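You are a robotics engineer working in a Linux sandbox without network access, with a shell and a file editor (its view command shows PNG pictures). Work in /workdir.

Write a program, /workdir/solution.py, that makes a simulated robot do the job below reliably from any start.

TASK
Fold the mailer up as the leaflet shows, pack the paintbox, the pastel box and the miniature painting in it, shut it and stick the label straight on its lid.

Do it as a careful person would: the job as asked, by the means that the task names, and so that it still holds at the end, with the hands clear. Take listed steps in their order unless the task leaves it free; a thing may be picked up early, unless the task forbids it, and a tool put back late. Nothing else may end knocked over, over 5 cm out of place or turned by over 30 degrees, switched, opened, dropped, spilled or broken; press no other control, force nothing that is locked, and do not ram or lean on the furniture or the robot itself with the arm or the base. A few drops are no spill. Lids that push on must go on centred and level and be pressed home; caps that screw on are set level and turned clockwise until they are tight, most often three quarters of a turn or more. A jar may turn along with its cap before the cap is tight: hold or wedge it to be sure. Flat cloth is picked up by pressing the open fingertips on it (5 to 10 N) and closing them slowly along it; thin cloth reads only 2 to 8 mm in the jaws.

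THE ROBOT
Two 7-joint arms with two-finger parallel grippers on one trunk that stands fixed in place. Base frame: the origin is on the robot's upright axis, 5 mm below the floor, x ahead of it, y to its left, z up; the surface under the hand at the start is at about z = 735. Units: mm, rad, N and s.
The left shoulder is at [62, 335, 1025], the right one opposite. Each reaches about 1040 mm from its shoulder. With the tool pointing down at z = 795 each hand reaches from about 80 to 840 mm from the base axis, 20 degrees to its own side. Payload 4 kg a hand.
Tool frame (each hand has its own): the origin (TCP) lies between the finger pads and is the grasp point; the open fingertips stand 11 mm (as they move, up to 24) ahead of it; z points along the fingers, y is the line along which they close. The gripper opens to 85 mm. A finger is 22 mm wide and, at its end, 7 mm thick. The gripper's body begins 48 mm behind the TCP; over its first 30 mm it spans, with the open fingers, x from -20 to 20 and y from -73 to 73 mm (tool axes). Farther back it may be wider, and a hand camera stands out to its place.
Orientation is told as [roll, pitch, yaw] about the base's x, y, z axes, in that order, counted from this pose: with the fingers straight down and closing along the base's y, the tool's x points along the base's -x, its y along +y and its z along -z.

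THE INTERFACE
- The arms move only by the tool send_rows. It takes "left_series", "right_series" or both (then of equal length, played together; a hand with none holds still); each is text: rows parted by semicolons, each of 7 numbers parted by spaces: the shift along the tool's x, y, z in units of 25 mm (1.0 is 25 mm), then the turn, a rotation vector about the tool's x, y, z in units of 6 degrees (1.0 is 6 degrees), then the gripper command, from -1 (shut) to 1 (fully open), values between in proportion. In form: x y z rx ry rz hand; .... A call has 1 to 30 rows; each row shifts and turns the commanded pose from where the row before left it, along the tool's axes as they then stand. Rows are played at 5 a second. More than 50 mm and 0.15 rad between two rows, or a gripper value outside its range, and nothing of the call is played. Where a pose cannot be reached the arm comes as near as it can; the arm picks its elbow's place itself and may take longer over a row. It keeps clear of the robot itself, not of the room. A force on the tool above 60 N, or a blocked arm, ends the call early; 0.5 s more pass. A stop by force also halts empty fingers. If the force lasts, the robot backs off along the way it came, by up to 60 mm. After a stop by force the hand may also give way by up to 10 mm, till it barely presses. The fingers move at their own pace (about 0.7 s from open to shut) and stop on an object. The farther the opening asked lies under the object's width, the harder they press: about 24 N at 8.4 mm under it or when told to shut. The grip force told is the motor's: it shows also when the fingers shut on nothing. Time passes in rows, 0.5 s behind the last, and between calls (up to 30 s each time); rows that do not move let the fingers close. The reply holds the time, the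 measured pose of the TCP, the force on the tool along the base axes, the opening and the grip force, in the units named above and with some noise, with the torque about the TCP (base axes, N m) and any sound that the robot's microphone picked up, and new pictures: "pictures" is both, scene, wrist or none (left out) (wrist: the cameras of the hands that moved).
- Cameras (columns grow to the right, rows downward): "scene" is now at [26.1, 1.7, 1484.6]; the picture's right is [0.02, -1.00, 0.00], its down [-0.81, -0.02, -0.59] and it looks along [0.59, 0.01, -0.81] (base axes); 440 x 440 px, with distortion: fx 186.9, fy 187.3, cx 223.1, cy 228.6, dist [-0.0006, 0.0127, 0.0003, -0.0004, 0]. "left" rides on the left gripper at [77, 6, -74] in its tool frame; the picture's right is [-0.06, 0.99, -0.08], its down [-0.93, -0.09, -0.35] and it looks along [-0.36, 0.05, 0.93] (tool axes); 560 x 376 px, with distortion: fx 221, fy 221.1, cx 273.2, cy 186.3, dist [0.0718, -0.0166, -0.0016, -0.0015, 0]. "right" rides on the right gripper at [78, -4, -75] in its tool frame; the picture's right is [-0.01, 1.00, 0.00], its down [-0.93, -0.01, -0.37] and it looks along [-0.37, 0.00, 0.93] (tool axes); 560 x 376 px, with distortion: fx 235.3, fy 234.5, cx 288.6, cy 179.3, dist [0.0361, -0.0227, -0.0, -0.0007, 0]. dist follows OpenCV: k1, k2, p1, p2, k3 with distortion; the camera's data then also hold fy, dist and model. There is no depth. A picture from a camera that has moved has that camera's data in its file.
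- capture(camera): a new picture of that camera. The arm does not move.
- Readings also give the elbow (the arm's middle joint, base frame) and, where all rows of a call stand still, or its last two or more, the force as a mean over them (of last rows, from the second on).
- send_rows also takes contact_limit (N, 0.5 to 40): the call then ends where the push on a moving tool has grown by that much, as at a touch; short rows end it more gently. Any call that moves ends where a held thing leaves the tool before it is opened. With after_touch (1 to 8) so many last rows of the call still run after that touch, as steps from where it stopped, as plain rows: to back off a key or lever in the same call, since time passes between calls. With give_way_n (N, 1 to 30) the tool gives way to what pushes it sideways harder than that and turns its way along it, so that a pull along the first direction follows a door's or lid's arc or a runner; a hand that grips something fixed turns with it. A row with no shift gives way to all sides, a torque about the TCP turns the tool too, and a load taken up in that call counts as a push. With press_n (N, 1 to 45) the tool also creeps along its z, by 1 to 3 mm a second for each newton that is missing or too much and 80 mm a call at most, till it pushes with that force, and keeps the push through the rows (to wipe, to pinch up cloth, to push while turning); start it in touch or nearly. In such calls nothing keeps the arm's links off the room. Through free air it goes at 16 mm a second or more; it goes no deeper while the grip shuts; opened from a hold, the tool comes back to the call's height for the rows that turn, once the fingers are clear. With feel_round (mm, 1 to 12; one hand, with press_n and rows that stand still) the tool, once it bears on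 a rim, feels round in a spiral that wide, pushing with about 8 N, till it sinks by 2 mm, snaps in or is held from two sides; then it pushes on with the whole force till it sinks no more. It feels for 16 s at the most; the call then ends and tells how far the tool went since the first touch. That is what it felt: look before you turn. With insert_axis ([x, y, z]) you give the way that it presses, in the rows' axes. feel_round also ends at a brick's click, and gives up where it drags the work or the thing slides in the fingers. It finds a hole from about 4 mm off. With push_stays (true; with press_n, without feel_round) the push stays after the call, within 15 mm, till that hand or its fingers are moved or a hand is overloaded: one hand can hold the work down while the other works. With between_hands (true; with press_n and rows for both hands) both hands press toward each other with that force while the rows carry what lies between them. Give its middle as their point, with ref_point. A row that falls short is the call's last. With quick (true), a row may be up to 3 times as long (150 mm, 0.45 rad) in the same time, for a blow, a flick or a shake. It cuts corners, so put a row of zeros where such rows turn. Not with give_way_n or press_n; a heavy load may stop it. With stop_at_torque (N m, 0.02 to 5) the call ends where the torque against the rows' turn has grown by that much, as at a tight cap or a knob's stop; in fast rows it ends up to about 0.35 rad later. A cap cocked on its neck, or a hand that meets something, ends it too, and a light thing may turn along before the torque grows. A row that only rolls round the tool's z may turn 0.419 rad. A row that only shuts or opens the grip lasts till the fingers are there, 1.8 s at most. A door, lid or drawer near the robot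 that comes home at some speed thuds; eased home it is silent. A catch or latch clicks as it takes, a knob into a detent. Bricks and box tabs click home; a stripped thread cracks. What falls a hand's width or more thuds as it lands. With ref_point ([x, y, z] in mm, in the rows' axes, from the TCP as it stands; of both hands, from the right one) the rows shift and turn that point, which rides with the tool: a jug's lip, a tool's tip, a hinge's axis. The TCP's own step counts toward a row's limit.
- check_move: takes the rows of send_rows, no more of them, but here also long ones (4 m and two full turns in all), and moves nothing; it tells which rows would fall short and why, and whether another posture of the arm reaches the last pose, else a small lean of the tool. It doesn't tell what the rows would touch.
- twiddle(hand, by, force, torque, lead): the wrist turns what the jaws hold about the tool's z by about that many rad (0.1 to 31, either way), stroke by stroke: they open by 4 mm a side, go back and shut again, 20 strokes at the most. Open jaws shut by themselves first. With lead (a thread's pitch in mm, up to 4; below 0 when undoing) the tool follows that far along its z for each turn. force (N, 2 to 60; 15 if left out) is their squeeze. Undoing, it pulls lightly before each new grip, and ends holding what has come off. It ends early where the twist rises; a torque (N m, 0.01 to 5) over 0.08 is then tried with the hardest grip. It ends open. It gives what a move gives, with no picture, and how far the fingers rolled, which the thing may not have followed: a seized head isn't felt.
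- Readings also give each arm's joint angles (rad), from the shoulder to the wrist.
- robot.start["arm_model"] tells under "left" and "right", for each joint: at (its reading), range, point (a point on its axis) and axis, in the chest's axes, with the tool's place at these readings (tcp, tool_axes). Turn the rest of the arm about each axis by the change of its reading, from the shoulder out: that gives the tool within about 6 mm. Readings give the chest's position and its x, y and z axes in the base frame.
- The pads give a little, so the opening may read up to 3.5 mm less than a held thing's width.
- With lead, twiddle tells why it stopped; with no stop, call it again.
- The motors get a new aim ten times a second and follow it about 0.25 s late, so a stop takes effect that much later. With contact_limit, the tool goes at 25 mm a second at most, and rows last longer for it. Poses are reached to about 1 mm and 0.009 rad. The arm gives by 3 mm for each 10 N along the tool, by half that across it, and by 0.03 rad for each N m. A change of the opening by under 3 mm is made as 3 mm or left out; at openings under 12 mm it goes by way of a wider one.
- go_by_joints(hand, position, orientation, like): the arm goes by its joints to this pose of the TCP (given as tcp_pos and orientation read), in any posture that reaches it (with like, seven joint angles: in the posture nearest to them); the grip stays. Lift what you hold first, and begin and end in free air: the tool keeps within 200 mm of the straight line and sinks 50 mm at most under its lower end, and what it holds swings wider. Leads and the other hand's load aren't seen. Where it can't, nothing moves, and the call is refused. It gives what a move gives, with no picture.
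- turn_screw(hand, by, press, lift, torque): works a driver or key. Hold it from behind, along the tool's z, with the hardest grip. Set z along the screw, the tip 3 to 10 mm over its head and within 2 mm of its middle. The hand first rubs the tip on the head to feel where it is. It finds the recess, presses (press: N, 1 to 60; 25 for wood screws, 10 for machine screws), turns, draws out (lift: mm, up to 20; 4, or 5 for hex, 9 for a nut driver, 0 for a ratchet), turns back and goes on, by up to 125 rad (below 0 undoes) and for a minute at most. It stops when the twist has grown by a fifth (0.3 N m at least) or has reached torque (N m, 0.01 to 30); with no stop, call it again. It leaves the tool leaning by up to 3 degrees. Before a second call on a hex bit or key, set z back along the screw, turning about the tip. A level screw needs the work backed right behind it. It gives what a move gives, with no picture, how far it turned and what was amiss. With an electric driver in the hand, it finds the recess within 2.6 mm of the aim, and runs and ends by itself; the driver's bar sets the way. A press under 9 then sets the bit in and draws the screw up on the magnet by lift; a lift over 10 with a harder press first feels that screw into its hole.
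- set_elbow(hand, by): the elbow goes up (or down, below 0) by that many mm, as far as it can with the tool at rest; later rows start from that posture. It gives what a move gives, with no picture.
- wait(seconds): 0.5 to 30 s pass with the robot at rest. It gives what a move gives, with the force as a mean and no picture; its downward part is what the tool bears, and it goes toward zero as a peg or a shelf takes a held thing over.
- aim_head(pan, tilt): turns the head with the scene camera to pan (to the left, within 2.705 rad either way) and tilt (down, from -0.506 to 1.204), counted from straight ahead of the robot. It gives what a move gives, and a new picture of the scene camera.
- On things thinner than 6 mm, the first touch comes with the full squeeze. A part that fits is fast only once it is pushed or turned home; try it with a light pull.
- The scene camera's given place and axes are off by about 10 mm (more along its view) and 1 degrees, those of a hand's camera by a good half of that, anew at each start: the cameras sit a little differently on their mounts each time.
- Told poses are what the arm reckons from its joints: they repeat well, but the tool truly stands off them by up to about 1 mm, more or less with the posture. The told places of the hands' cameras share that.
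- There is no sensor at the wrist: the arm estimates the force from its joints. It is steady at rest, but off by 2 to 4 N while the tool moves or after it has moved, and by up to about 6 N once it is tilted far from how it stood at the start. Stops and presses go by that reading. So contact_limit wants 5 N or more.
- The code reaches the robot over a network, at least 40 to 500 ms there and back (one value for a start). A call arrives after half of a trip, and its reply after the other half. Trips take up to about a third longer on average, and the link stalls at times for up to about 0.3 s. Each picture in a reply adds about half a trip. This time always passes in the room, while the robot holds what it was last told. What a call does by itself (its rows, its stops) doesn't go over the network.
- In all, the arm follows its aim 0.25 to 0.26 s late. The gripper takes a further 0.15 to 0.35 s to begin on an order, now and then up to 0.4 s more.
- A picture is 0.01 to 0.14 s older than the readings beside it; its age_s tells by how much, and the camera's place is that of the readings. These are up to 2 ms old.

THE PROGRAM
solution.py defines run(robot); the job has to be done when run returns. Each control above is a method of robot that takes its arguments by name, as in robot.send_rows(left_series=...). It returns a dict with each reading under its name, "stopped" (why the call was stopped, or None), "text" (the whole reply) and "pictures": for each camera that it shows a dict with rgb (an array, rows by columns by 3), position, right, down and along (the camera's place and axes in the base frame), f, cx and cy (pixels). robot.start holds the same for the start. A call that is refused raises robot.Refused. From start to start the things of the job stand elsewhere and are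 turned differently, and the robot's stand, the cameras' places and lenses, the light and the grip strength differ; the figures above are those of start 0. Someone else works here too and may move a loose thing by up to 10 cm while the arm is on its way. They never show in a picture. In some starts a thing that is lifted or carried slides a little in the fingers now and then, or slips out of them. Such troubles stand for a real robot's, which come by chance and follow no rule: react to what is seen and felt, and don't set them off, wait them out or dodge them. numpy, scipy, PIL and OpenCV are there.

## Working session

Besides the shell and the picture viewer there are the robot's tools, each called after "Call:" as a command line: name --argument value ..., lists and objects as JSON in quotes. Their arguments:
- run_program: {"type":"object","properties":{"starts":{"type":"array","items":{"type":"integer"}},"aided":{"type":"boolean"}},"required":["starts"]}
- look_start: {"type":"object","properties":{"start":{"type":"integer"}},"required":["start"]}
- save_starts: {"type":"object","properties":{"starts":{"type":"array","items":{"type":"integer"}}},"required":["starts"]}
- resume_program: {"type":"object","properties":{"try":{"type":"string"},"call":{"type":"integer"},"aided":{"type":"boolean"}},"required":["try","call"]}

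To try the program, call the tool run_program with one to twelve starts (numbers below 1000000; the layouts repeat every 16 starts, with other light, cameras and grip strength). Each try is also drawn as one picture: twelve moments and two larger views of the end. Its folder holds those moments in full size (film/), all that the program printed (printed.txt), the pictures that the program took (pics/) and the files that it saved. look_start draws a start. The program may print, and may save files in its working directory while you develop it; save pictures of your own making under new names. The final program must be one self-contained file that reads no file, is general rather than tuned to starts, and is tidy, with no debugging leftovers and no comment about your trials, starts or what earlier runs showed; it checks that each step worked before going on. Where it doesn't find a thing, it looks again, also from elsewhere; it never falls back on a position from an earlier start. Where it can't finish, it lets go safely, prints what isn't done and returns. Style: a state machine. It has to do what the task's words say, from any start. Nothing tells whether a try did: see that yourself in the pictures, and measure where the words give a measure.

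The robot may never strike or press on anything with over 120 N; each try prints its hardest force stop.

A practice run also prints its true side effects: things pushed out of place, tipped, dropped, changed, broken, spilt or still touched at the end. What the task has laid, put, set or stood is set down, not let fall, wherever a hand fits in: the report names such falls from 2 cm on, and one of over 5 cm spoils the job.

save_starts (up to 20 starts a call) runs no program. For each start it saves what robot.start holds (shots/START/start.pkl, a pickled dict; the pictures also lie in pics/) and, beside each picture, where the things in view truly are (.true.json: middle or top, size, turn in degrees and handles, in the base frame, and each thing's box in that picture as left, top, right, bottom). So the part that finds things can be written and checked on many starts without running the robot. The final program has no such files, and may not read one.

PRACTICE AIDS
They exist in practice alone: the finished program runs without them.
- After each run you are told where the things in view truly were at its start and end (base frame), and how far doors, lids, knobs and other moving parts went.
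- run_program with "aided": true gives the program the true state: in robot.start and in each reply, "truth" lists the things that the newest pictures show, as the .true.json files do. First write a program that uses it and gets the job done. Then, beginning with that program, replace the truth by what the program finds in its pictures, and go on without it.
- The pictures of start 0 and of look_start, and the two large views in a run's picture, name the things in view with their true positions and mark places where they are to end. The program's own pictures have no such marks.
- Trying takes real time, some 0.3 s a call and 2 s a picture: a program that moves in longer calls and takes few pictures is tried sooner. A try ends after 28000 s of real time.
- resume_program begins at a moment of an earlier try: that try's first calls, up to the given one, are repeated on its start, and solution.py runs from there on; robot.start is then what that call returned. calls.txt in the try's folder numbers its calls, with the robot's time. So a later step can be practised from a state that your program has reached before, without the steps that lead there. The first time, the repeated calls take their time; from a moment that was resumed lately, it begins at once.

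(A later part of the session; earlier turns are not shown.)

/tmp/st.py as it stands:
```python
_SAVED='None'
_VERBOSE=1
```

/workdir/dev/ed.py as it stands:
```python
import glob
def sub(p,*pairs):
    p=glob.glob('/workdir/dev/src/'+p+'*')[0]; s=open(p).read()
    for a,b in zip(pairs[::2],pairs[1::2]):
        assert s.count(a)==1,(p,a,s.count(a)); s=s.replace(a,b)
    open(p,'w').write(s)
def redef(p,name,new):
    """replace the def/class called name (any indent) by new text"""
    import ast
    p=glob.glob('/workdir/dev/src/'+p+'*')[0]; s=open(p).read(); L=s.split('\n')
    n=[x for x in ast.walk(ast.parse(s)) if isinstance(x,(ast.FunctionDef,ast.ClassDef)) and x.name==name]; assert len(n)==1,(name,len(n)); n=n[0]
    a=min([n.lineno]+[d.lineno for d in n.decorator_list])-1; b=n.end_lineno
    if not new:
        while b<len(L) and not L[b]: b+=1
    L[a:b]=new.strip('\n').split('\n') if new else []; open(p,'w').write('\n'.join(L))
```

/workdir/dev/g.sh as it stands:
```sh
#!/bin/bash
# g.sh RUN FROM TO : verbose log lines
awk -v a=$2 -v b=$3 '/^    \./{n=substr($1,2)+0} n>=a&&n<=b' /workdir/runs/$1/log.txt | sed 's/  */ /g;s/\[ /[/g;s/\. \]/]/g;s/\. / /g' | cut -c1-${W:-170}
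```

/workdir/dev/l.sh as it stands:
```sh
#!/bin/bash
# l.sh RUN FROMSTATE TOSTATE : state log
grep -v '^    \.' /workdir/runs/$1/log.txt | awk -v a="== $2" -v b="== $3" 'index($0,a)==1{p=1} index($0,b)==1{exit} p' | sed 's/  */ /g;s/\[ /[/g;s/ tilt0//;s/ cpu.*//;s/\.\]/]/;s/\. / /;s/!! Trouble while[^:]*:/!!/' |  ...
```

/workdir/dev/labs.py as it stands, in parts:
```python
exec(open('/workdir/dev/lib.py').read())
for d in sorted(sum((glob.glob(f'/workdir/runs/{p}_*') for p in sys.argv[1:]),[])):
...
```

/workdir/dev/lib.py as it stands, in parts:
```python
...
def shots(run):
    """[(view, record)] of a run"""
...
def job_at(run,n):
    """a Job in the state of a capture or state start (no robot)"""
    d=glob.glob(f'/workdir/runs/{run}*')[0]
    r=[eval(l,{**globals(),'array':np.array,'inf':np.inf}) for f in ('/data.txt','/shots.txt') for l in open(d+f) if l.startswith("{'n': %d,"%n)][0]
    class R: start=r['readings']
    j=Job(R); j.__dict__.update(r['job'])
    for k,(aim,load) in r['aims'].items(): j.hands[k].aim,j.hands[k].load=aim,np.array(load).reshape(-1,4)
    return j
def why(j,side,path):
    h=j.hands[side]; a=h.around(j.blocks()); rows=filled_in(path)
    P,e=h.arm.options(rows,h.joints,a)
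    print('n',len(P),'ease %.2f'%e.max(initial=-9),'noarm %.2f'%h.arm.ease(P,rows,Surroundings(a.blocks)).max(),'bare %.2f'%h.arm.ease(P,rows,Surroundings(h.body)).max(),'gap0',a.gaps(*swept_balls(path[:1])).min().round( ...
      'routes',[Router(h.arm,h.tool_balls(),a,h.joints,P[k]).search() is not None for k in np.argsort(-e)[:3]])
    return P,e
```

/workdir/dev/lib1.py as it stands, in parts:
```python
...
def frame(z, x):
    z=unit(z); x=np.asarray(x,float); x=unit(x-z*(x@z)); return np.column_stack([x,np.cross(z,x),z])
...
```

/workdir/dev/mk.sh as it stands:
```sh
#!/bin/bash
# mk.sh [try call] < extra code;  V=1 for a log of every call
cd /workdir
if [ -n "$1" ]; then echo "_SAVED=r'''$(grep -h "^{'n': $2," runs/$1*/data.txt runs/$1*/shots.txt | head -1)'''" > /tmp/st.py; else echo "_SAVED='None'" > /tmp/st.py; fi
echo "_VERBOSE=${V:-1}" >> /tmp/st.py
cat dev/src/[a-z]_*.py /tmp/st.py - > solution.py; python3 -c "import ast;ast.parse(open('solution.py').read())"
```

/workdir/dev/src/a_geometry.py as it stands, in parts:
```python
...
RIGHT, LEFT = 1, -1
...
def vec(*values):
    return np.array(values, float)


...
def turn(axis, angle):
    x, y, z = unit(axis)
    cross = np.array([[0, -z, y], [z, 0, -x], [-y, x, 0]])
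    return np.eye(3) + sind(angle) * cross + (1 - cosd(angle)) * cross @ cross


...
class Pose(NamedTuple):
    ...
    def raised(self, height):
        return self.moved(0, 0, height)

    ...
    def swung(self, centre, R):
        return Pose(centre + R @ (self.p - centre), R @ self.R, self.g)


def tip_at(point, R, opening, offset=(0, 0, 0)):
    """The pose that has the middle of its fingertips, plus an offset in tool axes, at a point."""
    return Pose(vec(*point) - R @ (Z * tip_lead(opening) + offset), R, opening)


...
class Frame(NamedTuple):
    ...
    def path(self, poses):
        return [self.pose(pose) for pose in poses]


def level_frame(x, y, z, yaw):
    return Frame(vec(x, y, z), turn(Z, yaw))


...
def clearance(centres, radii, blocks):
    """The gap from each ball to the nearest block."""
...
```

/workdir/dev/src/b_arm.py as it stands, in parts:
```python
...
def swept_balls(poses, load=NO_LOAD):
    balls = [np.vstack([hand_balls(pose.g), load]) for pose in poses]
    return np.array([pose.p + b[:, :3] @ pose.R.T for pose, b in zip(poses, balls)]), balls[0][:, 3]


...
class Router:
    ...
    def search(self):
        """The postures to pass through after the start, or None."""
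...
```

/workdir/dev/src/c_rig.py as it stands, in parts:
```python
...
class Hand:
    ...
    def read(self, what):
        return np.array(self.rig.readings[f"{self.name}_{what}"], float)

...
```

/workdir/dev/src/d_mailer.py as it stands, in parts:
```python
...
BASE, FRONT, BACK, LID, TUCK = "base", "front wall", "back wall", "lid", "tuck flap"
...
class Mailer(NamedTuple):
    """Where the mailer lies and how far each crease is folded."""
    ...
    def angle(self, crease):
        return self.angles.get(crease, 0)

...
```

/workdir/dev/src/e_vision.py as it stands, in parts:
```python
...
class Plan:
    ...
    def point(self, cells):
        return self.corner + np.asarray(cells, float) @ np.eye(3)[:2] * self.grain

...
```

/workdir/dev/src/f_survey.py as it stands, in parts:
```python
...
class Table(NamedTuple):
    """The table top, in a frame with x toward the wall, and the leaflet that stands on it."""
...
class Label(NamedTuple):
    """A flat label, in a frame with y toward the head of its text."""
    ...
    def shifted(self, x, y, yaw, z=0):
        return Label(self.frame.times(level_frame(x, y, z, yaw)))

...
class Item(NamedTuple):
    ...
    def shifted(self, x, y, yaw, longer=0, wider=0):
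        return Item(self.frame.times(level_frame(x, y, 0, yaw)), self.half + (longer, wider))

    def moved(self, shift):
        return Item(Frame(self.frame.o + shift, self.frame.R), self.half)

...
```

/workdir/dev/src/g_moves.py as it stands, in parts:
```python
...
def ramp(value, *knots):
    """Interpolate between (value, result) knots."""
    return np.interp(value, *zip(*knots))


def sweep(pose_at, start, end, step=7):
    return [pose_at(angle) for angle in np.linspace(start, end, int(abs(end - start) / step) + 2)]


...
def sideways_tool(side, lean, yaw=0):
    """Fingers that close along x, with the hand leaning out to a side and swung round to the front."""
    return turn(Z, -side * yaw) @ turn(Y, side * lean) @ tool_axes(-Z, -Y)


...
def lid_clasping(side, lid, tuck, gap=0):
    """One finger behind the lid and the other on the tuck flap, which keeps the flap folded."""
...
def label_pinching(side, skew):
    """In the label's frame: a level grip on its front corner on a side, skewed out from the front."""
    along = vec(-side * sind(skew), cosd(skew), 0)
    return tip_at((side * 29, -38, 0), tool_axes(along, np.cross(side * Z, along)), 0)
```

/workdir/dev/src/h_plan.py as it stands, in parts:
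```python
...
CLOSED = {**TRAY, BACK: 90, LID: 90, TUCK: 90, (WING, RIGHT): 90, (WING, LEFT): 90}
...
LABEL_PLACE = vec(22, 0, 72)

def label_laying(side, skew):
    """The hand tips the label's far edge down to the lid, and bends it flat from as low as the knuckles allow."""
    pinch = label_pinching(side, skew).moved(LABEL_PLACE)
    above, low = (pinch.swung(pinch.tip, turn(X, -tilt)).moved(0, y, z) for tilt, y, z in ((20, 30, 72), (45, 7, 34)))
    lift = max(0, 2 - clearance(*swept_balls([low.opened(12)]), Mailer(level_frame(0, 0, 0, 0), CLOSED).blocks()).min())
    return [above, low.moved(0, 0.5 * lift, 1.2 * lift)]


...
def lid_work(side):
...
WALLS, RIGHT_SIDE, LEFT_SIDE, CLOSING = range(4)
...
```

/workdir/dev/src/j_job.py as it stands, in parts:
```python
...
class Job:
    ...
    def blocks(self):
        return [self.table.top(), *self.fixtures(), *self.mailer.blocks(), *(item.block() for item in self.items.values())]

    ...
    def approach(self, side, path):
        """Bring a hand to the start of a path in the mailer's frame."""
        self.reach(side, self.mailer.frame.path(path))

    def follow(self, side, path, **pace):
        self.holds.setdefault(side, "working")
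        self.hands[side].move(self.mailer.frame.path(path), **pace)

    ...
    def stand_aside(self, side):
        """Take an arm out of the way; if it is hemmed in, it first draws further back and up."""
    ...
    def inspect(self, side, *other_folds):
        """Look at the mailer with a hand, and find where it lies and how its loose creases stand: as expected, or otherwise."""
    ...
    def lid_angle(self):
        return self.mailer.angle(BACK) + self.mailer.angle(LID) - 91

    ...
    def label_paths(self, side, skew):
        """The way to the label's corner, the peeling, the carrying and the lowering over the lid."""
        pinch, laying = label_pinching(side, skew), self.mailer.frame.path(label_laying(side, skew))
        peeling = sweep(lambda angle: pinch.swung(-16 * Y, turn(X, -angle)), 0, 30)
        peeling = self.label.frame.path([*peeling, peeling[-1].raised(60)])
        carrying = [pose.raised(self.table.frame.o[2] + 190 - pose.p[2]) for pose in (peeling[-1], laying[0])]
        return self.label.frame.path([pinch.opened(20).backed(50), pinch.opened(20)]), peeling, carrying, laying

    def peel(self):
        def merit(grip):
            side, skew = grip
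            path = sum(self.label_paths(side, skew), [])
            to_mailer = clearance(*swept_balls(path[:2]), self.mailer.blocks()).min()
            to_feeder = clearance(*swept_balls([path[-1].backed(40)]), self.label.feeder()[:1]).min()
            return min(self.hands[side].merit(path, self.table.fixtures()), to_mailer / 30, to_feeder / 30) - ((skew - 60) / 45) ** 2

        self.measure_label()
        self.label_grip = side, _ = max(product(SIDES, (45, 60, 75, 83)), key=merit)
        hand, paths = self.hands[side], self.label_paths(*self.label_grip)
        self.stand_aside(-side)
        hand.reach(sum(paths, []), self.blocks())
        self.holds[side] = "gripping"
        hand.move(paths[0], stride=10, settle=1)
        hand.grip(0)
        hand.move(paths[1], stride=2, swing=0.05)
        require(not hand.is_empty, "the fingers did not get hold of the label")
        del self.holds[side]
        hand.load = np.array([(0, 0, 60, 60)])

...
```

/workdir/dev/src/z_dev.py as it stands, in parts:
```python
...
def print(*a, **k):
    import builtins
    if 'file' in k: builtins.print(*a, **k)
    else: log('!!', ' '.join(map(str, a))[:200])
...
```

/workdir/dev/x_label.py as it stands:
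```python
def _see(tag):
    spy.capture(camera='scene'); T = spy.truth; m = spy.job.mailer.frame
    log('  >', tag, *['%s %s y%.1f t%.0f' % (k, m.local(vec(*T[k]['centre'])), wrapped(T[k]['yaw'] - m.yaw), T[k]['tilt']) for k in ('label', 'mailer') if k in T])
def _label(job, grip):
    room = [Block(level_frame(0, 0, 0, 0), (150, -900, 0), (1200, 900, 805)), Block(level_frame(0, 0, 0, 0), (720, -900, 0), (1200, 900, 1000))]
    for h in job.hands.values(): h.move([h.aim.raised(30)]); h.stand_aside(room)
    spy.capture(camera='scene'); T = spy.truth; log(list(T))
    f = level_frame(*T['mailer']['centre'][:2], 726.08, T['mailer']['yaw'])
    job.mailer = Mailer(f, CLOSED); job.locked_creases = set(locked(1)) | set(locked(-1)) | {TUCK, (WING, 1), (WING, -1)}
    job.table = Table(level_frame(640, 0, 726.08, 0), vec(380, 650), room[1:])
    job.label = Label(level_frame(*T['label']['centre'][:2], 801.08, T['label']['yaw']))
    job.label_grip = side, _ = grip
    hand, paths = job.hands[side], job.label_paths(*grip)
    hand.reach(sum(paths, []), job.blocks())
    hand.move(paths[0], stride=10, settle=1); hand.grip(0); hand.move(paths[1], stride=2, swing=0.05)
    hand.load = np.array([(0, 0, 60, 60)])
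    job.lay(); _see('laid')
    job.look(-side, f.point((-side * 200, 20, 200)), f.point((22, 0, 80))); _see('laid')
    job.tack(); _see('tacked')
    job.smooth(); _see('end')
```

Call:
resume_program --try "045_start15" --call 330 --aided true

```text
start 15: the program ran to its end; ended at 708 s after 11 calls; force stops 0; side effects: none; picture: runs/077_start15/film.png
truly, at the start (base frame, mm): mailer middle [397.0, -26.0, 728.0], turned -89.0 degrees; paintbox middle [585.0, 221.0, 734.0], turned -107.0 degrees; mailer inside top [401.0, -26.0, 729.0], turned -89.0 degrees; pastel box middle [474.0, 366.0, 734.0], turned -70.0 degrees; miniature painting middle [643.0, 422.0, 735.0], turned 37.0 degrees; label middle [447.0, -392.0, 801.0], turned -101.0 degrees; mailer left inner wall middle [394.0, 183.0, 728.0], turned to 0.0 degrees (shut 90.0, open 0.0); leaflet middle [837.0, 313.0, 859.0], turned -89.0 degrees; mailer left lid wing middle [579.0, 90.0, 728.0], turned to 0.0 degrees (shut 90.0, open 0.0); mailer left back ear middle [486.0, 96.0, 728.0], turned to 0.0 degrees (shut 90.0, open 0.0); mailer left wall top middle [394.0, 146.0, 728.0], turned to 0.0 degrees (shut 90.0, open 0.0); mailer back wall middle [490.0, -25.0, 728.0], turned to -0.0 degrees (shut 90.0, open 0.0); mailer right back ear middle [490.0, -145.0, 728.0], turned to 0.0 degrees (shut 90.0, open 0.0); mailer right outer wall middle [399.0, -160.0, 728.0], turned to -0.0 degrees (shut 90.0, open 0.0); mailer left outer wall middle [395.0, 107.0, 728.0], turned to -0.0 degrees (shut 90.0, open 0.0); mailer lid middle [581.0, -23.0, 728.0], turned to -0.0 degrees (shut 90.0, open 0.0)
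truly, at the end (base frame, mm): label middle [447.0, -392.0, 801.0], turned -101.0 degrees
truly, parts that move: mailer left inner wall turns from 90 (shut) to 0 (open) degrees: 0 at the start, 0 to 87.6 on the way, 87.6 at the end; mailer left lid wing turns from 90 (shut) to 0 (open) degrees: 0 at the start, 0 to 0 on the way, 0 at the end; mailer left back ear turns from 90 (shut) to 0 (open) degrees: 0 at the start, 0 to 0 on the way, 0 at the end; mailer left wall top turns from 90 (shut) to 0 (open) degrees: 0 at the start, 0 to 91.8 on the way, 91.8 at the end; mailer back wall turns from 90 (shut) to 0 (open) degrees: -0 at the start, -0 to 91.1 on the way, 91.1 at the end; mailer right back ear turns from 90 (shut) to 0 (open) degrees: 0 at the start, 0 to 0 on the way, 0 at the end; mailer right outer wall turns from 90 (shut) to 0 (open) degrees: -0 at the start, -0 to 89.6 on the way, 89.6 at the end; mailer left outer wall turns from 90 (shut) to 0 (open) degrees: -0 at the start, -0 to 89.6 on the way, 89.6 at the end
```

```bash
cd /workdir && tail -3 runs/077_start15/log.txt | cut -c1-150; python3 - <<'E'
exec(open('dev/ed.py').read())
redef('h','label_laying','''def label_laying(side, skew):
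    """The hand tips the label's far edge down to the lid, and then comes as low as its knuckles allow."""
    pinch = label_pinching(side, skew).moved(LABEL_PLACE)
    return [pinch.swung(pinch.tip, turn(X, -tilt)).moved(0, y, z) for tilt, y, z in ((20, 30, 72), (45, 7, 34))]
''')
sub('j','(45, 60, 75, 83)','(45, 60, 68, 75)',' - ((skew - 60) / 45) ** 2',' + 0.2 * (side == RIGHT)')
E
V=1 dev/mk.sh < <(cat dev/x_label.py; echo "def _main(job, saved): _label(job, (LEFT, 75))")
```

```text
KeyError: 'mailer'

end #11 t707 real 67959..67977 cpu 1
```

Call:
resume_program --try "045_start15" --call 330 --aided true

```text
start 15: the program ran to its end; ended at 707 s after 11 calls; force stops 0; side effects: none; picture: runs/078_start15/film.png
truly, at the start (base frame, mm): mailer middle [397.0, -26.0, 728.0], turned -89.0 degrees; paintbox middle [585.0, 221.0, 734.0], turned -107.0 degrees; mailer inside top [401.0, -26.0, 729.0], turned -89.0 degrees; pastel box middle [474.0, 366.0, 734.0], turned -70.0 degrees; miniature painting middle [643.0, 422.0, 735.0], turned 37.0 degrees; label middle [447.0, -392.0, 801.0], turned -101.0 degrees; mailer left inner wall middle [394.0, 183.0, 728.0], turned to 0.0 degrees (shut 90.0, open 0.0); leaflet middle [837.0, 313.0, 859.0], turned -89.0 degrees; mailer left lid wing middle [579.0, 90.0, 728.0], turned to 0.0 degrees (shut 90.0, open 0.0); mailer left back ear middle [486.0, 96.0, 728.0], turned to 0.0 degrees (shut 90.0, open 0.0); mailer left wall top middle [394.0, 146.0, 728.0], turned to 0.0 degrees (shut 90.0, open 0.0); mailer back wall middle [490.0, -25.0, 728.0], turned to -0.0 degrees (shut 90.0, open 0.0); mailer right back ear middle [490.0, -145.0, 728.0], turned to 0.0 degrees (shut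 90.0, open 0.0); mailer right outer wall middle [399.0, -160.0, 728.0], turned to -0.0 degrees (shut 90.0, open 0.0); mailer left outer wall middle [395.0, 107.0, 728.0], turned to -0.0 degrees (shut 90.0, open 0.0); mailer lid middle [581.0, -23.0, 728.0], turned to -0.0 degrees (shut 90.0, open 0.0)
truly, at the end (base frame, mm): label middle [447.0, -392.0, 801.0], turned -101.0 degrees
truly, parts that move: mailer left inner wall turns from 90 (shut) to 0 (open) degrees: 0 at the start, 0 to 87.6 on the way, 87.6 at the end; mailer left lid wing turns from 90 (shut) to 0 (open) degrees: 0 at the start, 0 to 0 on the way, 0 at the end; mailer left back ear turns from 90 (shut) to 0 (open) degrees: 0 at the start, 0 to 0 on the way, 0 at the end; mailer left wall top turns from 90 (shut) to 0 (open) degrees: 0 at the start, 0 to 91.8 on the way, 91.8 at the end; mailer back wall turns from 90 (shut) to 0 (open) degrees: -0 at the start, -0 to 91.1 on the way, 91.1 at the end; mailer right back ear turns from 90 (shut) to 0 (open) degrees: 0 at the start, 0 to 0 on the way, 0 at the end; mailer right outer wall turns from 90 (shut) to 0 (open) degrees: -0 at the start, -0 to 89.6 on the way, 89.6 at the end; mailer left outer wall turns from 90 (shut) to 0 (open) degrees: -0 at the start, -0 to 89.6 on the way, 89.6 at the end
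```

```bash
cd /workdir && grep -o "'mailer': {[^}]*}" runs/076_start15/shots.txt | head -1 | cut -c1-200; python3 - <<'E'
import re
s=open('/workdir/runs/076_start15/shots.txt').read()
m=eval('{'+re.search(r"'mailer': \{[^}]*\}",s).group(0)+'}')['mailer']
t=open('/workdir/dev/x_label.py').read().replace("level_frame(*T['mailer']['centre'][:2], 726.08, T['mailer']['yaw'])","level_frame(%r, %r, 726.08, %r)"%(*m['centre'][:2],m['yaw']))
open('/workdir/dev/x_label.py','w').write(t)
E
V=1 dev/mk.sh < <(cat dev/x_label.py; echo "def _main(job, saved): _label(job, (LEFT, 75))")
```

```text
'mailer': {'name': 'mailer', 'centre': [491.0, -16.0, 728.0], 'size': [196.0, 115.0, 3.0], 'yaw': -85.0, 'tilt': 0, 'foot_top_z': [726.0, 729.0]}
```

Call:
resume_program --try "045_start15" --call 330 --aided true

```text
start 15: the program ran to its end; ended at 706 s after 11 calls; force stops 0; side effects: none; picture: runs/079_start15/film.png
truly, at the start (base frame, mm): mailer middle [397.0, -26.0, 728.0], turned -89.0 degrees; paintbox middle [585.0, 221.0, 734.0], turned -107.0 degrees; mailer inside top [401.0, -26.0, 729.0], turned -89.0 degrees; pastel box middle [474.0, 366.0, 734.0], turned -70.0 degrees; miniature painting middle [643.0, 422.0, 735.0], turned 37.0 degrees; label middle [447.0, -392.0, 801.0], turned -101.0 degrees; mailer left inner wall middle [394.0, 183.0, 728.0], turned to 0.0 degrees (shut 90.0, open 0.0); leaflet middle [837.0, 313.0, 859.0], turned -89.0 degrees; mailer left lid wing middle [579.0, 90.0, 728.0], turned to 0.0 degrees (shut 90.0, open 0.0); mailer left back ear middle [486.0, 96.0, 728.0], turned to 0.0 degrees (shut 90.0, open 0.0); mailer left wall top middle [394.0, 146.0, 728.0], turned to 0.0 degrees (shut 90.0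, open 0.0); mailer back wall middle [490.0, -25.0, 728.0], turned to -0.0 degrees (shut 90.0, open 0.0); mailer right back ear middle [490.0, -145.0, 728.0], turned to 0.0 degrees (shut 90.0, open 0.0); mailer right outer wall middle [399.0, -160.0, 728.0], turned to -0.0 degrees (shut 90.0, open 0.0); mailer left outer wall middle [395.0, 107.0, 728.0], turned to -0.0 degrees (shut 90.0, open 0.0); mailer lid middle [581.0, -23.0, 728.0], turned to -0.0 degrees (shut 90.0, open 0.0)
truly, at the end (base frame, mm): label middle [447.0, -392.0, 801.0], turned -101.0 degrees
truly, parts that move: mailer left inner wall turns from 90 (shut) to 0 (open) degrees: 0 at the start, 0 to 87.6 on the way, 87.6 at the end; mailer left lid wing turns from 90 (shut) to 0 (open) degrees: 0 at the start, 0 to 0 on the way, 0 at the end; mailer left back ear turns from 90 (shut) to 0 (open) degrees: 0 at the start, 0 to 0 on the way, 0 at the end; mailer left wall top turns from 90 (shut) to 0 (open) degrees: 0 at the start, 0 to 91.8 on the way, 91.8 at the end; mailer back wall turns from 90 (shut) to 0 (open) degrees: -0 at the start, -0 to 91.1 on the way, 91.1 at the end; mailer right back ear turns from 90 (shut) to 0 (open) degrees: 0 at the start, 0 to 0 on the way, 0 at the end; mailer right outer wall turns from 90 (shut) to 0 (open) degrees: -0 at the start, -0 to 89.6 on the way, 89.6 at the end; mailer left outer wall turns from 90 (shut) to 0 (open) degrees: -0 at the start, -0 to 89.6 on the way, 89.6 at the end
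```

```bash
cd /workdir && tail -8 runs/079_start15/log.txt | cut -c1-200; grep -v '^    \.' runs/079_start15/log.txt | head -3 | cut -c1-250; grep -v '^    \.' runs/076_start15/log.txt | head -1 | cut -c1-250
```

```text
  File "solution.py", line 2502, in _label
    hand.reach(sum(paths, []), job.blocks())
    ~~~~~~~~~~^^^^^^^^^^^^^^^^^^^^^^^^^^^^^^
  File "solution.py", line 559, in reach
    raise Trouble(f"the {self.name} arm has no free way to where it is needed")
<run_path>.Trouble: the left arm has no free way to where it is needed

end #11 t706 real 68154..68170 cpu 1
['label']
Traceback (most recent call last):
  File "solution.py", line 2484, in run
['mailer', 'paintbox', 'mailer inside', 'pastel box', 'miniature painting', 'label']
```

```bash
cd /workdir && cat > /tmp/t.py <<'E'
exec(open('/workdir/dev/lib.py').read())
j=job_at('076_start15',11)
j.mailer=Mailer(level_frame(491,-16,726.08,-85),CLOSED); j.table=job_at('075_start127',941).table; j.label=Label(level_frame(447,-392,801.08,-101))
for k in (68,75):
    p=sum(j.label_paths(LEFT,k),[]); why(j,LEFT,p); print(clearance(*swept_balls(p[:2]), j.mailer.blocks()).min())
with np.printoptions(precision=8): open('/tmp/table.txt','w').write(' '.join(repr(j.table).split()))
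E
python3 /tmp/t.py
```

```text
n 53 ease 0.36 noarm 0.36 bare 0.54 gap0 6.0 now 149.0 routes [True, True, True]
21.829989727342323
n 52 ease -0.16 noarm -0.16 bare 0.61 gap0 -20.0 now 149.0 routes [True, True, True]
-19.559318790128216
```

```bash
cd /workdir && python3 - <<'E'
t=open('/workdir/dev/x_label.py').read().replace("Table(level_frame(640, 0, 726.08, 0), vec(380, 650), room[1:])",open('/tmp/table.txt').read())
t=t.replace("    job.label_grip = side, _ = grip\n","""    job.label_grip = side, _ = grip
    if side == LEFT:
        p = tip_at((125, 0, 20), sideways_tool(RIGHT, 35), 0); job.approach(RIGHT, [p.raised(80), p]); job.follow(RIGHT, [p, p.moved(-95, 0, 0)], stride=8); job.stand_aside(RIGHT)
        job.mailer = job.mailer.shifted(-72, 0, 0); job.locked_creases |= {LID, BACK, FRONT}; job.inspect(RIGHT); f = job.mailer.frame; job.stand_aside(RIGHT); _see('pushed')
""")
open('/workdir/dev/x_label.py','w').write(t)
E
sed -n 17,22p dev/src/g_moves.py; V=1 dev/mk.sh < <(cat dev/x_label.py; echo "def _main(job, saved): _label(job, (LEFT, 75))")
```

```text
def sideways_tool(side, lean, yaw=0):
    """Fingers that close along x, with the hand leaning out to a side and swung round to the front."""
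    return turn(Z, -side * yaw) @ turn(Y, side * lean) @ tool_axes(-Z, -Y)


def straddling_tool(side, lean, tilt):
```

Call:
resume_program --try "045_start15" --call 330 --aided true

```text
start 15: the program ran to its end; ended at 764 s after 34 calls; force stops 0; side effects: none; picture: runs/080_start15/film.png
truly, at the start (base frame, mm): mailer middle [397.0, -26.0, 728.0], turned -89.0 degrees; paintbox middle [585.0, 221.0, 734.0], turned -107.0 degrees; mailer inside top [401.0, -26.0, 729.0], turned -89.0 degrees; pastel box middle [474.0, 366.0, 734.0], turned -70.0 degrees; miniature painting middle [643.0, 422.0, 735.0], turned 37.0 degrees; label middle [447.0, -392.0, 801.0], turned -101.0 degrees; mailer left inner wall middle [394.0, 183.0, 728.0], turned to 0.0 degrees (shut 90.0, open 0.0); leaflet middle [837.0, 313.0, 859.0], turned -89.0 degrees; mailer left lid wing middle [579.0, 90.0, 728.0], turned to 0.0 degrees (shut 90.0, open 0.0); mailer left back ear middle [486.0, 96.0, 728.0], turned to 0.0 degrees (shut 90.0, open 0.0); mailer left wall top middle [394.0, 146.0, 728.0], turned to 0.0 degrees (shut 90.0, open 0.0); mailer back wall middle [490.0, -25.0, 728.0], turned to -0.0 degrees (shut 90.0, open 0.0); mailer right back ear middle [490.0, -145.0, 728.0], turned to 0.0 degrees (shut 90.0, open 0.0); mailer right outer wall middle [399.0, -160.0, 728.0], turned to -0.0 degrees (shut 90.0, open 0.0); mailer left outer wall middle [395.0, 107.0, 728.0], turned to -0.0 degrees (shut 90.0, open 0.0); mailer lid middle [581.0, -23.0, 728.0], turned to -0.0 degrees (shut 90.0, open 0.0)
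truly, at the end (base frame, mm): label middle [447.0, -392.0, 801.0], turned -101.0 degrees
truly, parts that move: mailer left inner wall turns from 90 (shut) to 0 (open) degrees: 0 at the start, 0 to 87.6 on the way, 87.6 at the end; mailer left lid wing turns from 90 (shut) to 0 (open) degrees: 0 at the start, 0 to 0 on the way, 0 at the end; mailer left back ear turns from 90 (shut) to 0 (open) degrees: 0 at the start, 0 to 0 on the way, 0 at the end; mailer left wall top turns from 90 (shut) to 0 (open) degrees: 0 at the start, 0 to 91.8 on the way, 91.8 at the end; mailer back wall turns from 90 (shut) to 0 (open) degrees: -0 at the start, -0 to 91.1 on the way, 91 at the end; mailer right back ear turns from 90 (shut) to 0 (open) degrees: 0 at the start, 0 to 0 on the way, 0 at the end; mailer right outer wall turns from 90 (shut) to 0 (open) degrees: -0 at the start, -0 to 89.6 on the way, 89.6 at the end; mailer left outer wall turns from 90 (shut) to 0 (open) degrees: -0 at the start, -0 to 89.6 on the way, 89.6 at the end
```

```bash
cd /workdir && grep -v '^    \.' runs/080_start15/log.txt | tail -14| cut -c1-200; dev/g.sh 080_start15 14 22
```

```text
  File "solution.py", line 2484, in run
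    try: _main(job, saved)
         ~~~~~^^^^^^^^^^^^
  File "solution.py", line 2512, in _main
    def _main(job, saved): _label(job, (LEFT, 75))
                           ~~~~~~^^^^^^^^^^^^^^^^^
  File "solution.py", line 2505, in _label
    hand.reach(sum(paths, []), job.blocks())
    ~~~~~~~~~~^^^^^^^^^^^^^^^^^^^^^^^^^^^^^^
  File "solution.py", line 559, in reach
    raise Trouble(f"the {self.name} arm has no free way to where it is needed")
<run_path>.Trouble: the left arm has no free way to where it is needed

end #34 t764 real 68211..68267 cpu 2
 .14 t716 g reach:1747 r[429.5 190.3 222.3] F[1 2 0] g84.7 s0.77
 .15 t718 g reach:1747 r[132.2 -0.5 110.6] F[1 2 0] g85.0 s0.59
 .16 t720 s reach:1747 r[125.2 0.9 99.6] F[0 1 0] g0.0 s0.60
 .17 t725 s follow:1755 r[30.4 0.1 20.1] F[0 0 -1] g0.0 s0.73
 .18 t726 s withdraw:1761 r[30.6 0.2 20.1] F[0 0 -1] g0.0 s0.73
 .19 t727 s withdraw:1764 r[70.5 0.2 78.8] F[0 0 -1] g0.0 s0.65
 .20 t730 g stand_aside:1771 r[391 208.9 191.9] F[0 3 -2] g0.0 s0.76
 .21 t733 g stand_aside:1771 r[749.5 31.8 286.8] F[-2 3 -2] g0.0 s0.79
 .22 t736 g stand_aside:1771 r[791.1 -280.5 296.4] F[-2 2 -1] g0.0 s0.82
```

```bash
cd /workdir && grep '  >' runs/080_start15/log.txt; cat > /tmp/t.py <<'E'
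exec(open('/workdir/dev/lib.py').read())
j=job_at('080_start15',34); print(j.mailer.frame.o,j.mailer.frame.yaw)
for k in (68,75):
    P=j.label_paths(LEFT,k); p=sum(P,[]); why(j,LEFT,p); why(j,LEFT,P[0]+P[1]); why(j,LEFT,P[2][1:]+P[3]); print(clearance(*swept_balls(p[:2]), j.mailer.blocks()).min())
E
python3 /tmp/t.py
```

```text
  > pushed label [451.  -84.9  74.9] y-17.0 t0
[484.3  65.4 726.1] -84.01145289485085
n 52 ease 0.36 noarm 0.36 bare 0.43 gap0 6.0 now 149.0 routes [True, True, True]
n 55 ease 0.36 noarm 0.36 bare 0.59 gap0 6.0 now 149.0 routes [True, True, True]
n 56 ease 0.45 noarm 0.45 bare 0.45 gap0 62.0 now 149.0 routes [True, True, True]
23.68988022981192
n 51 ease -0.15 noarm -0.15 bare 0.61 gap0 -19.0 now 149.0 routes [True, True, True]
n 57 ease -0.15 noarm -0.15 bare 0.60 gap0 -19.0 now 149.0 routes [True, True, True]
n 49 ease 0.83 noarm 0.83 bare 0.83 gap0 59.0 now 149.0 routes [True, True, True]
-18.589134008135822
```

```bash
cd /workdir && sed -i 's/tip_at((125, 0, 20), sideways_tool(RIGHT, 35), 0)/tip_at((0, -85, 20), sideways_tool(RIGHT, 35, 80), 0)/; s/p.moved(-95, 0, 0)/p.moved(0, 85, 0)/; s/shifted(-72, 0, 0)/shifted(0, 62, 0)/' dev/x_label.py; V=1 dev/mk.sh < <(cat dev/x_label.py; echo "def _main(job, saved): _label(job, (LEFT, 75))")
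```

```text
(no output)
```

Call:
resume_program --try "045_start15" --call 330 --aided true

```text
start 15: the program ran to its end; ended at 920 s after 119 calls; force stops 0; side effects: none; picture: runs/081_start15/film.png
truly, at the start (base frame, mm): mailer middle [397.0, -26.0, 728.0], turned -89.0 degrees; paintbox middle [585.0, 221.0, 734.0], turned -107.0 degrees; mailer inside top [401.0, -26.0, 729.0], turned -89.0 degrees; pastel box middle [474.0, 366.0, 734.0], turned -70.0 degrees; miniature painting middle [643.0, 422.0, 735.0], turned 37.0 degrees; label middle [447.0, -392.0, 801.0], turned -101.0 degrees; mailer left inner wall middle [394.0, 183.0, 728.0], turned to 0.0 degrees (shut 90.0, open 0.0); leaflet middle [837.0, 313.0, 859.0], turned -89.0 degrees; mailer left lid wing middle [579.0, 90.0, 728.0], turned to 0.0 degrees (shut 90.0, open 0.0); mailer left back ear middle [486.0, 96.0, 728.0], turned to 0.0 degrees (shut 90.0, open 0.0); mailer left wall top middle [394.0, 146.0, 728.0], turned to 0.0 degrees (shut 90.0, open 0.0); mailer back wall middle [490.0, -25.0, 728.0], turned to -0.0 degrees (shut 90.0, open 0.0); mailer right back ear middle [490.0, -145.0, 728.0], turned to 0.0 degrees (shut 90.0, open 0.0); mailer right outer wall middle [399.0, -160.0, 728.0], turned to -0.0 degrees (shut 90.0, open 0.0); mailer left outer wall middle [395.0, 107.0, 728.0], turned to -0.0 degrees (shut 90.0, open 0.0); mailer lid middle [581.0, -23.0, 728.0], turned to -0.0 degrees (shut 90.0, open 0.0)
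truly, at the end (base frame, mm): label middle [559.0, -24.0, 797.0], turned -82.0 degrees; mailer right wall top middle [569.0, -103.0, 798.0], turned to 92.7 degrees (shut 90.0, open 0.0); mailer lid middle [556.0, -8.0, 795.0], turned to 91.5 degrees (shut 90.0, open 0.0); mailer right lid wing middle [570.0, -93.0, 769.0], turned to 92.3 degrees (shut 90.0, open 0.0); mailer right outer wall middle [570.0, -106.0, 763.0], turned to 89.6 degrees (shut 90.0, open 0.0); mailer front wall middle [499.0, -16.0, 762.0], turned to 89.5 degrees (shut 90.0, open 0.0); mailer tuck flap middle [502.0, -16.0, 761.0], turned to 88.1 degrees (shut 90.0, open 0.0); mailer left wall top middle [543.0, 86.0, 798.0], turned to 91.8 degrees (shut 90.0, open 0.0); mailer back wall middle [612.0, 0.0, 763.0], turned to 90.9 degrees (shut 90.0, open 0.0); mailer left front ear middle [511.0, 81.0, 762.0], turned to 89.5 degrees (shut 90.0, open 0.0); mailer left inner wall middle [543.0, 82.0, 763.0], turned to 87.6 degrees (shut 90.0, open 0.0); mailer left outer wall middle [542.0, 89.0, 763.0], turned to 89.6 degrees (shut 90.0, open 0.0); label feeder middle [482.0, -399.0, 764.0], turned -101.0 degrees
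truly, parts that move: mailer left inner wall turns from 90 (shut) to 0 (open) degrees: 0 at the start, 0 to 87.6 on the way, 87.6 at the end; mailer left lid wing turns from 90 (shut) to 0 (open) degrees: 0 at the start, 0 to 0 on the way, 0 at the end; mailer left back ear turns from 90 (shut) to 0 (open) degrees: 0 at the start, 0 to 0 on the way, 0 at the end; mailer left wall top turns from 90 (shut) to 0 (open) degrees: 0 at the start, 0 to 91.8 on the way, 91.8 at the end; mailer back wall turns from 90 (shut) to 0 (open) degrees: -0 at the start, -0 to 91.1 on the way, 90.9 at the end; mailer right back ear turns from 90 (shut) to 0 (open) degrees: 0 at the start, 0 to 0 on the way, 0 at the end; mailer right outer wall turns from 90 (shut) to 0 (open) degrees: -0 at the start, -0 to 89.6 on the way, 89.6 at the end; mailer left outer wall turns from 90 (shut) to 0 (open) degrees: -0 at the start, -0 to 89.6 on the way, 89.6 at the end
```

```bash
cd /workdir && grep -E 'lay|tack|  >|!!|Error|  I' runs/081_start15/log.txt | sed 's/  */ /g' | cut -c1-130; grep -B1 -A1 'dab' runs/081_start15/log.txt | sed 's/  */ /g' | head -12;  python3 - <<'E'
import cv2,glob,numpy as np
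F=sorted(glob.glob('/workdir/runs/081_start15/pics/*right.png'))[-3:]
cv2.imwrite('/tmp/m.png',np.hstack([cv2.resize(cv2.imread(f)[60:330,140:440],None,fx=2,fy=2) for f in F[:2]]))
E
```

```text
 > pushed label [ 372. -166.2 74.9] y-19.1 t0
 .39 t786 s lay:2362 l[ 331.3 -191. 186.1] F[ 1 2 -4] g0.4 s0.80
 .40 t790 s lay:2363 l[-10. -8.5 187.1] F[ 1 0 -2] g0.4 s0.44
 .41 t791 s lay:2364 l[ -6.3 -8.7 144.3] F[ 0 -1 -1] g0.4 s0.48
 .42 t795 s lay:2365 l[ -6.2 -31.7 106.1] F[ 2 0 -3] g0.4 s0.48
 > laid label [24.4 3.5 92.9] y-0.1 t18
 > laid label [24.4 3.5 92.9] y-0.1 t18
 .54 t816 s tack:2375 l[ -5.8 -31.6 105.9] F[ 0 -1 -2] g12.2 s0.48
 .55 t819 s tack:2376 l[-17.5 -58.8 112.9] F[ 1 0 -2] g12.2 s0.39
 .56 t820 s tack:2377 l[-41.4 -63.2 142.5] F[ 2 -1 -3] g12.2 s0.33
 > tacked label [23.5 -3.4 70.9] y-0.1 t2
 > end label [22.8 1.1 70.9] y-0.3 t2
 .52 t812 s follow:1755 r[51.3 32.9 75.7] F[-1 0 3] g0.0 s1.00
 .53 t814 s dab:2384 r[51.4 33. 75.3] F[-2 -1 11] g0.0 s1.02
 .54 t816 s tack:2375 l[ -5.8 -31.6 105.9] F[ 0 -1 -2] g12.2 s0.48
--
 .65 t835 s follow:1755 r[54.3 32.5 75.5] F[0 2 1] g0.0 s1.01
 .66 t837 s dab:2384 r[54.4 32.3 75.3] F[-2 2 8] g0.0 s1.02
 .67 t838 s follow:1755 r[55. 32. 95.] F[ 0 2 -1] g0.0 s0.98
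--
 .69 t842 s follow:1755 r[22.7 32.6 75.7] F[0 1 1] g0.0 s1.01
 .70 t843 s dab:2384 r[22.6 32.4 75.4] F[0 2 9] g0.0 s1.02
 .71 t844 s follow:1755 r[22.6 31.6 95.5] F[0 1 0] g0.0 s0.97
--
```

View /tmp/m.png

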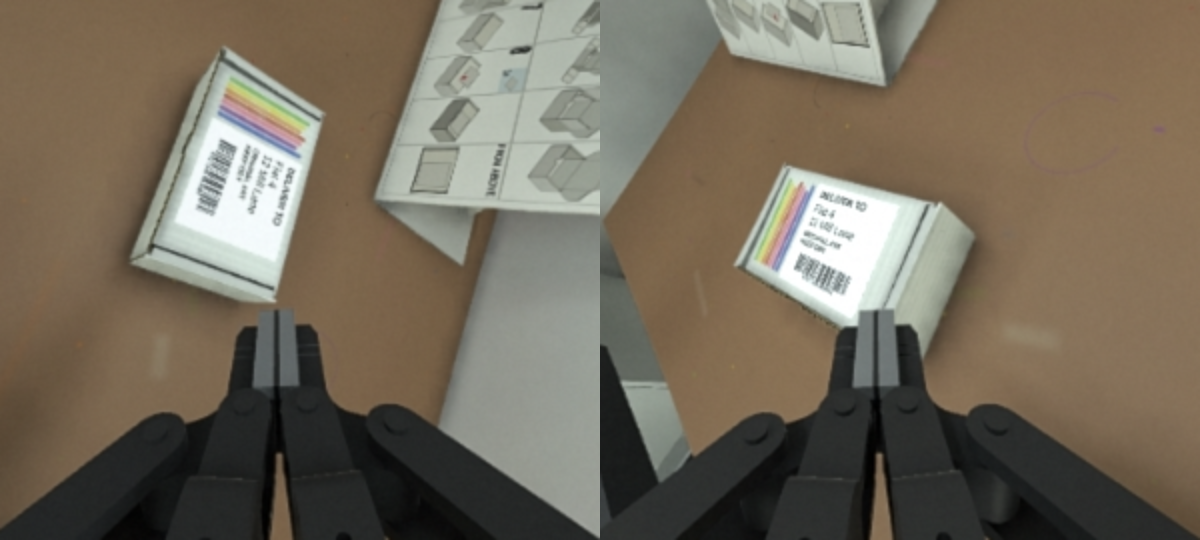

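```bash
cd /workdir; dev/l.sh 075_start130 PLAN MAKE_ROOM;  dev/l.sh 075_start130 ALIGN_TRAY XX | cut -c1-110 | head -34; cat > /tmp/t.py <<'E'
exec(open('/workdir/dev/lib.py').read())
ns=[int(l[6:].split(',')[0]) for l in open('/workdir/runs/075_start130/shots.txt')]
j=job_at('075_start130',[n for n in ns if n<=885][-1]); side=j.places[CLOSING].side; print(side,j.places[CLOSING],j.mailer.frame.o,j.mailer.frame.yaw)
print([ (b.frame.point(b.low),b.frame.point(b.high)) for b in j.table.leaflet[:1]])
lid=j.lid_angle()
tucking = sweep(lambda tuck: lid_clasping(side, lid, tuck, ramp(tuck, (52, 30), (100, 15))), j.mailer.angle(TUCK), 110)
lowering = sweep(lambda angle: lid_clasping(side, angle, ramp(angle, (0, 110), (35, 118))), lid, 62, 4)
pressing = sweep(partial(lid_pushing, side), 68 if lid < 62 else lid - 5, 89, 5)
way=[tucking[0].moved(side*30,0,60),*tucking,*lowering,*pressing]
for f in (j.mailer.frame,j.places[CLOSING].frame):
    why(j,side,f.path(way)); why(j,side,f.path(way[:1])); why(j,side,f.path(lid_work(side)[0][1])); why(j,side,f.path(tucking));why(j,side,f.path(lowering+pressing))
E
python3 /tmp/t.py
```

```text
== PLAN #51 t106
 0.33 [490 180. 730.9] -58 s-1 0.26 [510. 330. 730.9] -98 s1 0.45 [590. 210. 730.9] -74 s-1 0.17 [530. 210. 730.9] -98 s-1
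== ALIGN_TRAY #643 t1387
 I a0.82 #655 [590 213] -74.5  BW=88(89) FW=89(89) L=2(1)
 I a0.76 #667 [530 212] -97.8  tilt1 BW=88(89) FW=90(89) L=2(1)
== PACK_PAINTING #667 t1440
 I a0.82 #678 [531 213] -97.7  BW=89 FW=89(89) L=2(1)
 I a0.81 #715 [531 214] -98.0  BW=89 FW=89(89) L=2(1) min[1 -3 12] y-90 t0
== PACK_PASTELS #715 t1534
 I a0.79 #752 [531 215] -98.0  BW=89 FW=90(89) L=2(1) min[1 -2 12] y-90 t0 pas[0 -3 29] y-90 t0
== PACK_PAINTBOX #752 t1609
 I a0.79 #780 [531 214] -98.0  BW=89 FW=89(89) L=2(1) min[1 -3 12] y-90 t0 pas[0 -3 29] y-90 t0 pai[0 -9 45] y
== FIRST_WING #780 t1659
 I a0.84 #794 [531 216] -97.4  BW=89(90) FW=89(90) L=2(1) min[0 -2 12] y-91 t0 pas[-1 -4 29] y-90 t0 pai[0 -8 
 I a0.82 #807 [531 216] -97.3  BW=89(89) FW=90(90) RLW=92 min[0 -3 12] y-91 t0 pas[-2 -3 29] y-90 t0 pai[-1 -9
== SECOND_WING #807 t1729
 I a0.78 #823 [530 216] -97.5  BW=89(90) FW=90(90) RLW=91(91) min[1 -3 12] y-90 t0 pas[-1 -3 29] y-89 t0 pai[0
 I a0.71 #836 [530 215] -97.6  BW=89(89) FW=90(90) LLW=93 RLW=92(91) min[1 -3 12] y-90 t0 pas[-1 -3 29] y-89 t
== CREASE_TUCK #836 t1800
 I a0.71 #844 [530 214] -97.4  BW=90(89) FW=89(89) LLW=92 RLW=92(91) min[0 -3 12] y-91 t0 pas[-1 -4 29] y-90 t
 I a0.76 #861 [529 213] -97.5  BW=91(89) FW=89(89) L=-2(0) LLW=92 RLW=93(91) TF=53(51) min[1 -2 12] y-90 t0 pa
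== SHUT #861 t1854
 I a0.81 #875 [530 212] -98.0  BW=91 FW=89(89) L=-3(0) LLW=91(93) RLW=93(91) TF=53(51) min[0 -2 12] y-90 t0 pa
!! the left arm has no free way to where it is needed
 I a0.79 #885 [530 211] -98.0  BW=91 FW=89(89) L=-2(0) LLW=91(93) RLW=93(91) TF=52(51) min[-1 -2 12] y-90 t0 p
== SHUT #885 t1905
 I a0.78 #891 [529 212] -98.0  BW=91 FW=89(89) L=-3(0) LLW=91(93) RLW=94(91) TF=53(51) min[0 -1 12] y-90 t0 pa
!! the left arm has no free way to where it is needed
 I a0.77 #898 [530 211] -97.9  BW=91 FW=89(89) L=-2(0) LLW=91(93) RLW=93(91) TF=52(51) min[-1 -2 12] y-90 t0 p
== SHUT #898 t1933
 I a0.77 #904 [529 211] -98.0  BW=91 FW=89(89) L=-2(0) LLW=91(93) RLW=94(91) TF=53(51) min[-1 -1 12] y-90 t0 p
!! the left arm has no free way to where it is needed
 I a0.80 #911 [530 211] -97.9  BW=91 FW=89(89) L=-2(0) LLW=91(93) RLW=93(91) TF=53(51) min[-1 -2 12] y-90 t0 p
== SHUT #911 t1962
 I a0.76 #917 [529 212] -98.0  BW=91 FW=89(89) L=-3(0) LLW=91(93) RLW=94(91) TF=53(51) min[0 -1 12] y-90 t0 pa
!! the left arm has no free way to where it is needed
-1 Place(merit=0.173866598056578, frame=Frame(o=array([530. , 210. , 730.9]), R=array([[-0.1,  1. ,  0. ],
       [-1. , -0.1,  0. ],
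       [ 0. ,  0. ,  1. ]])), side=-1) [529.6 211.3 730.9] -97.97056424013793
[(array([760.2, 357.8, 730.9]), array([892.4, 844.3, 800.9]))]Traceback (most recent call last):
  File "/tmp/t.py", line 11, in <module>
    why(j,side,f.path(way)); why(j,side,f.path(way[:1])); why(j,side,f.path(lid_work(side)[0][1])); why(j,side,f.path(tucking));why(j,side,f.path(lowering+pressing))
    ~~~^^^^^^^^^^^^^^^^^^^^
  File "<string>", line 69, in why
    return umr_maximum(a, axis, None, out, keepdims, initial, where)
ValueError: zero-size array to reduction operation maximum which has no identity
```

```bash
cd /workdir && sed -n '/^def tuck_gripping/,/^def label_pinching/p' dev/src/g_moves.py; sed -i 's/^    why(j,side,f.path(way)).*/    h=j.hands[side]; print([round(h.best_ease(f.path(w),j.fixtures()),2) for w in (way,way[:1],way[1:],[way[1].raised(25)]+way[1:],[way[1].raised(45)]+way[1:],lid_work(side)[0][1],lowering+pressing)]); print(f.pose(way[0]).p,f.pose(way[0]).R[:,2],f.pose(lid_work(side)[0][1][0]).p,f.pose(lid_work(side)[0][1][0]).R[:,2],[length(f.pose(w).backed(309).p-h.arm.shoulder) for w in (way[0],way[1],way[1].raised(45),lid_work(side)[0][1][0])])/' /tmp/t.py; python3 /tmp/t.py | tail -4
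```

```text
def tuck_gripping(side, angles, crease, angle):
    grip = tip_at((side * 60, 281, 0), tool_axes(vec(-side * sind(75), -cosd(75), 0), Y), CARD)
    return folded({**angles, crease: angle})[TUCK].pose(grip).opened(0)


def lid_clasping(side, lid, tuck, gap=0):
    """One finger behind the lid and the other on the tuck flap, which keeps the flap folded."""
    frames = folded({BACK: 91, LID: lid, TUCK: tuck})
    R = inward_tool(side, 0, lid + ramp(lid, (0, -20), (20, -35)))
    rear = np.sign(R[1, 1])
    on_flap, on_lid = frames[TUCK].point(vec(side * 40, 284, -CARD / 2)), frames[LID].point(vec(0, 239, -CARD / 2))
    opening = (on_lid - on_flap) @ frames[LID].R[:, 2] / (rear * R[:, 1] @ frames[LID].R[:, 2]) + gap
    return tip_at(on_flap, R, opening, -Y * rear * opening / 2)


def lid_pushing(side, lid):
    """The rear finger on the lid, and the other passing just above the front wall."""
    R, opening = inward_tool(side, 0, ramp(lid, (66, 19), (89, -6))), ramp(lid, (66, 52), (76, 59))
    on_lid = folded({BACK: 91, LID: lid})[LID].point(vec(side * 40, 191, -CARD / 2))
    return tip_at(on_lid, R, opening, Y * np.sign(R[1, 1]) * opening / 2)


def label_pinching(side, skew):
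[-9.0, -9.0, 0.57, 0.32, 0.11, 0.32, 0.85]
[ 601.5  271.9 1005.6] [-0.4  0.1 -0.9] [ 584.   274.3 1016.8] [-0.3  0.  -0.9] [715.0360975779386, 694.9928936668164, 709.6846514920603, 694.2661421745705]
[-9.0, -9.0, 0.56, 0.3, 0.09, 0.31, 0.86]
[ 601.9  270.6 1005.6] [-0.4  0.1 -0.9] [ 584.5  273.  1016.8] [-0.3  0.  -0.9] [715.6142098259564, 695.6286780491836, 710.3072856450841, 694.8346326240259]
```

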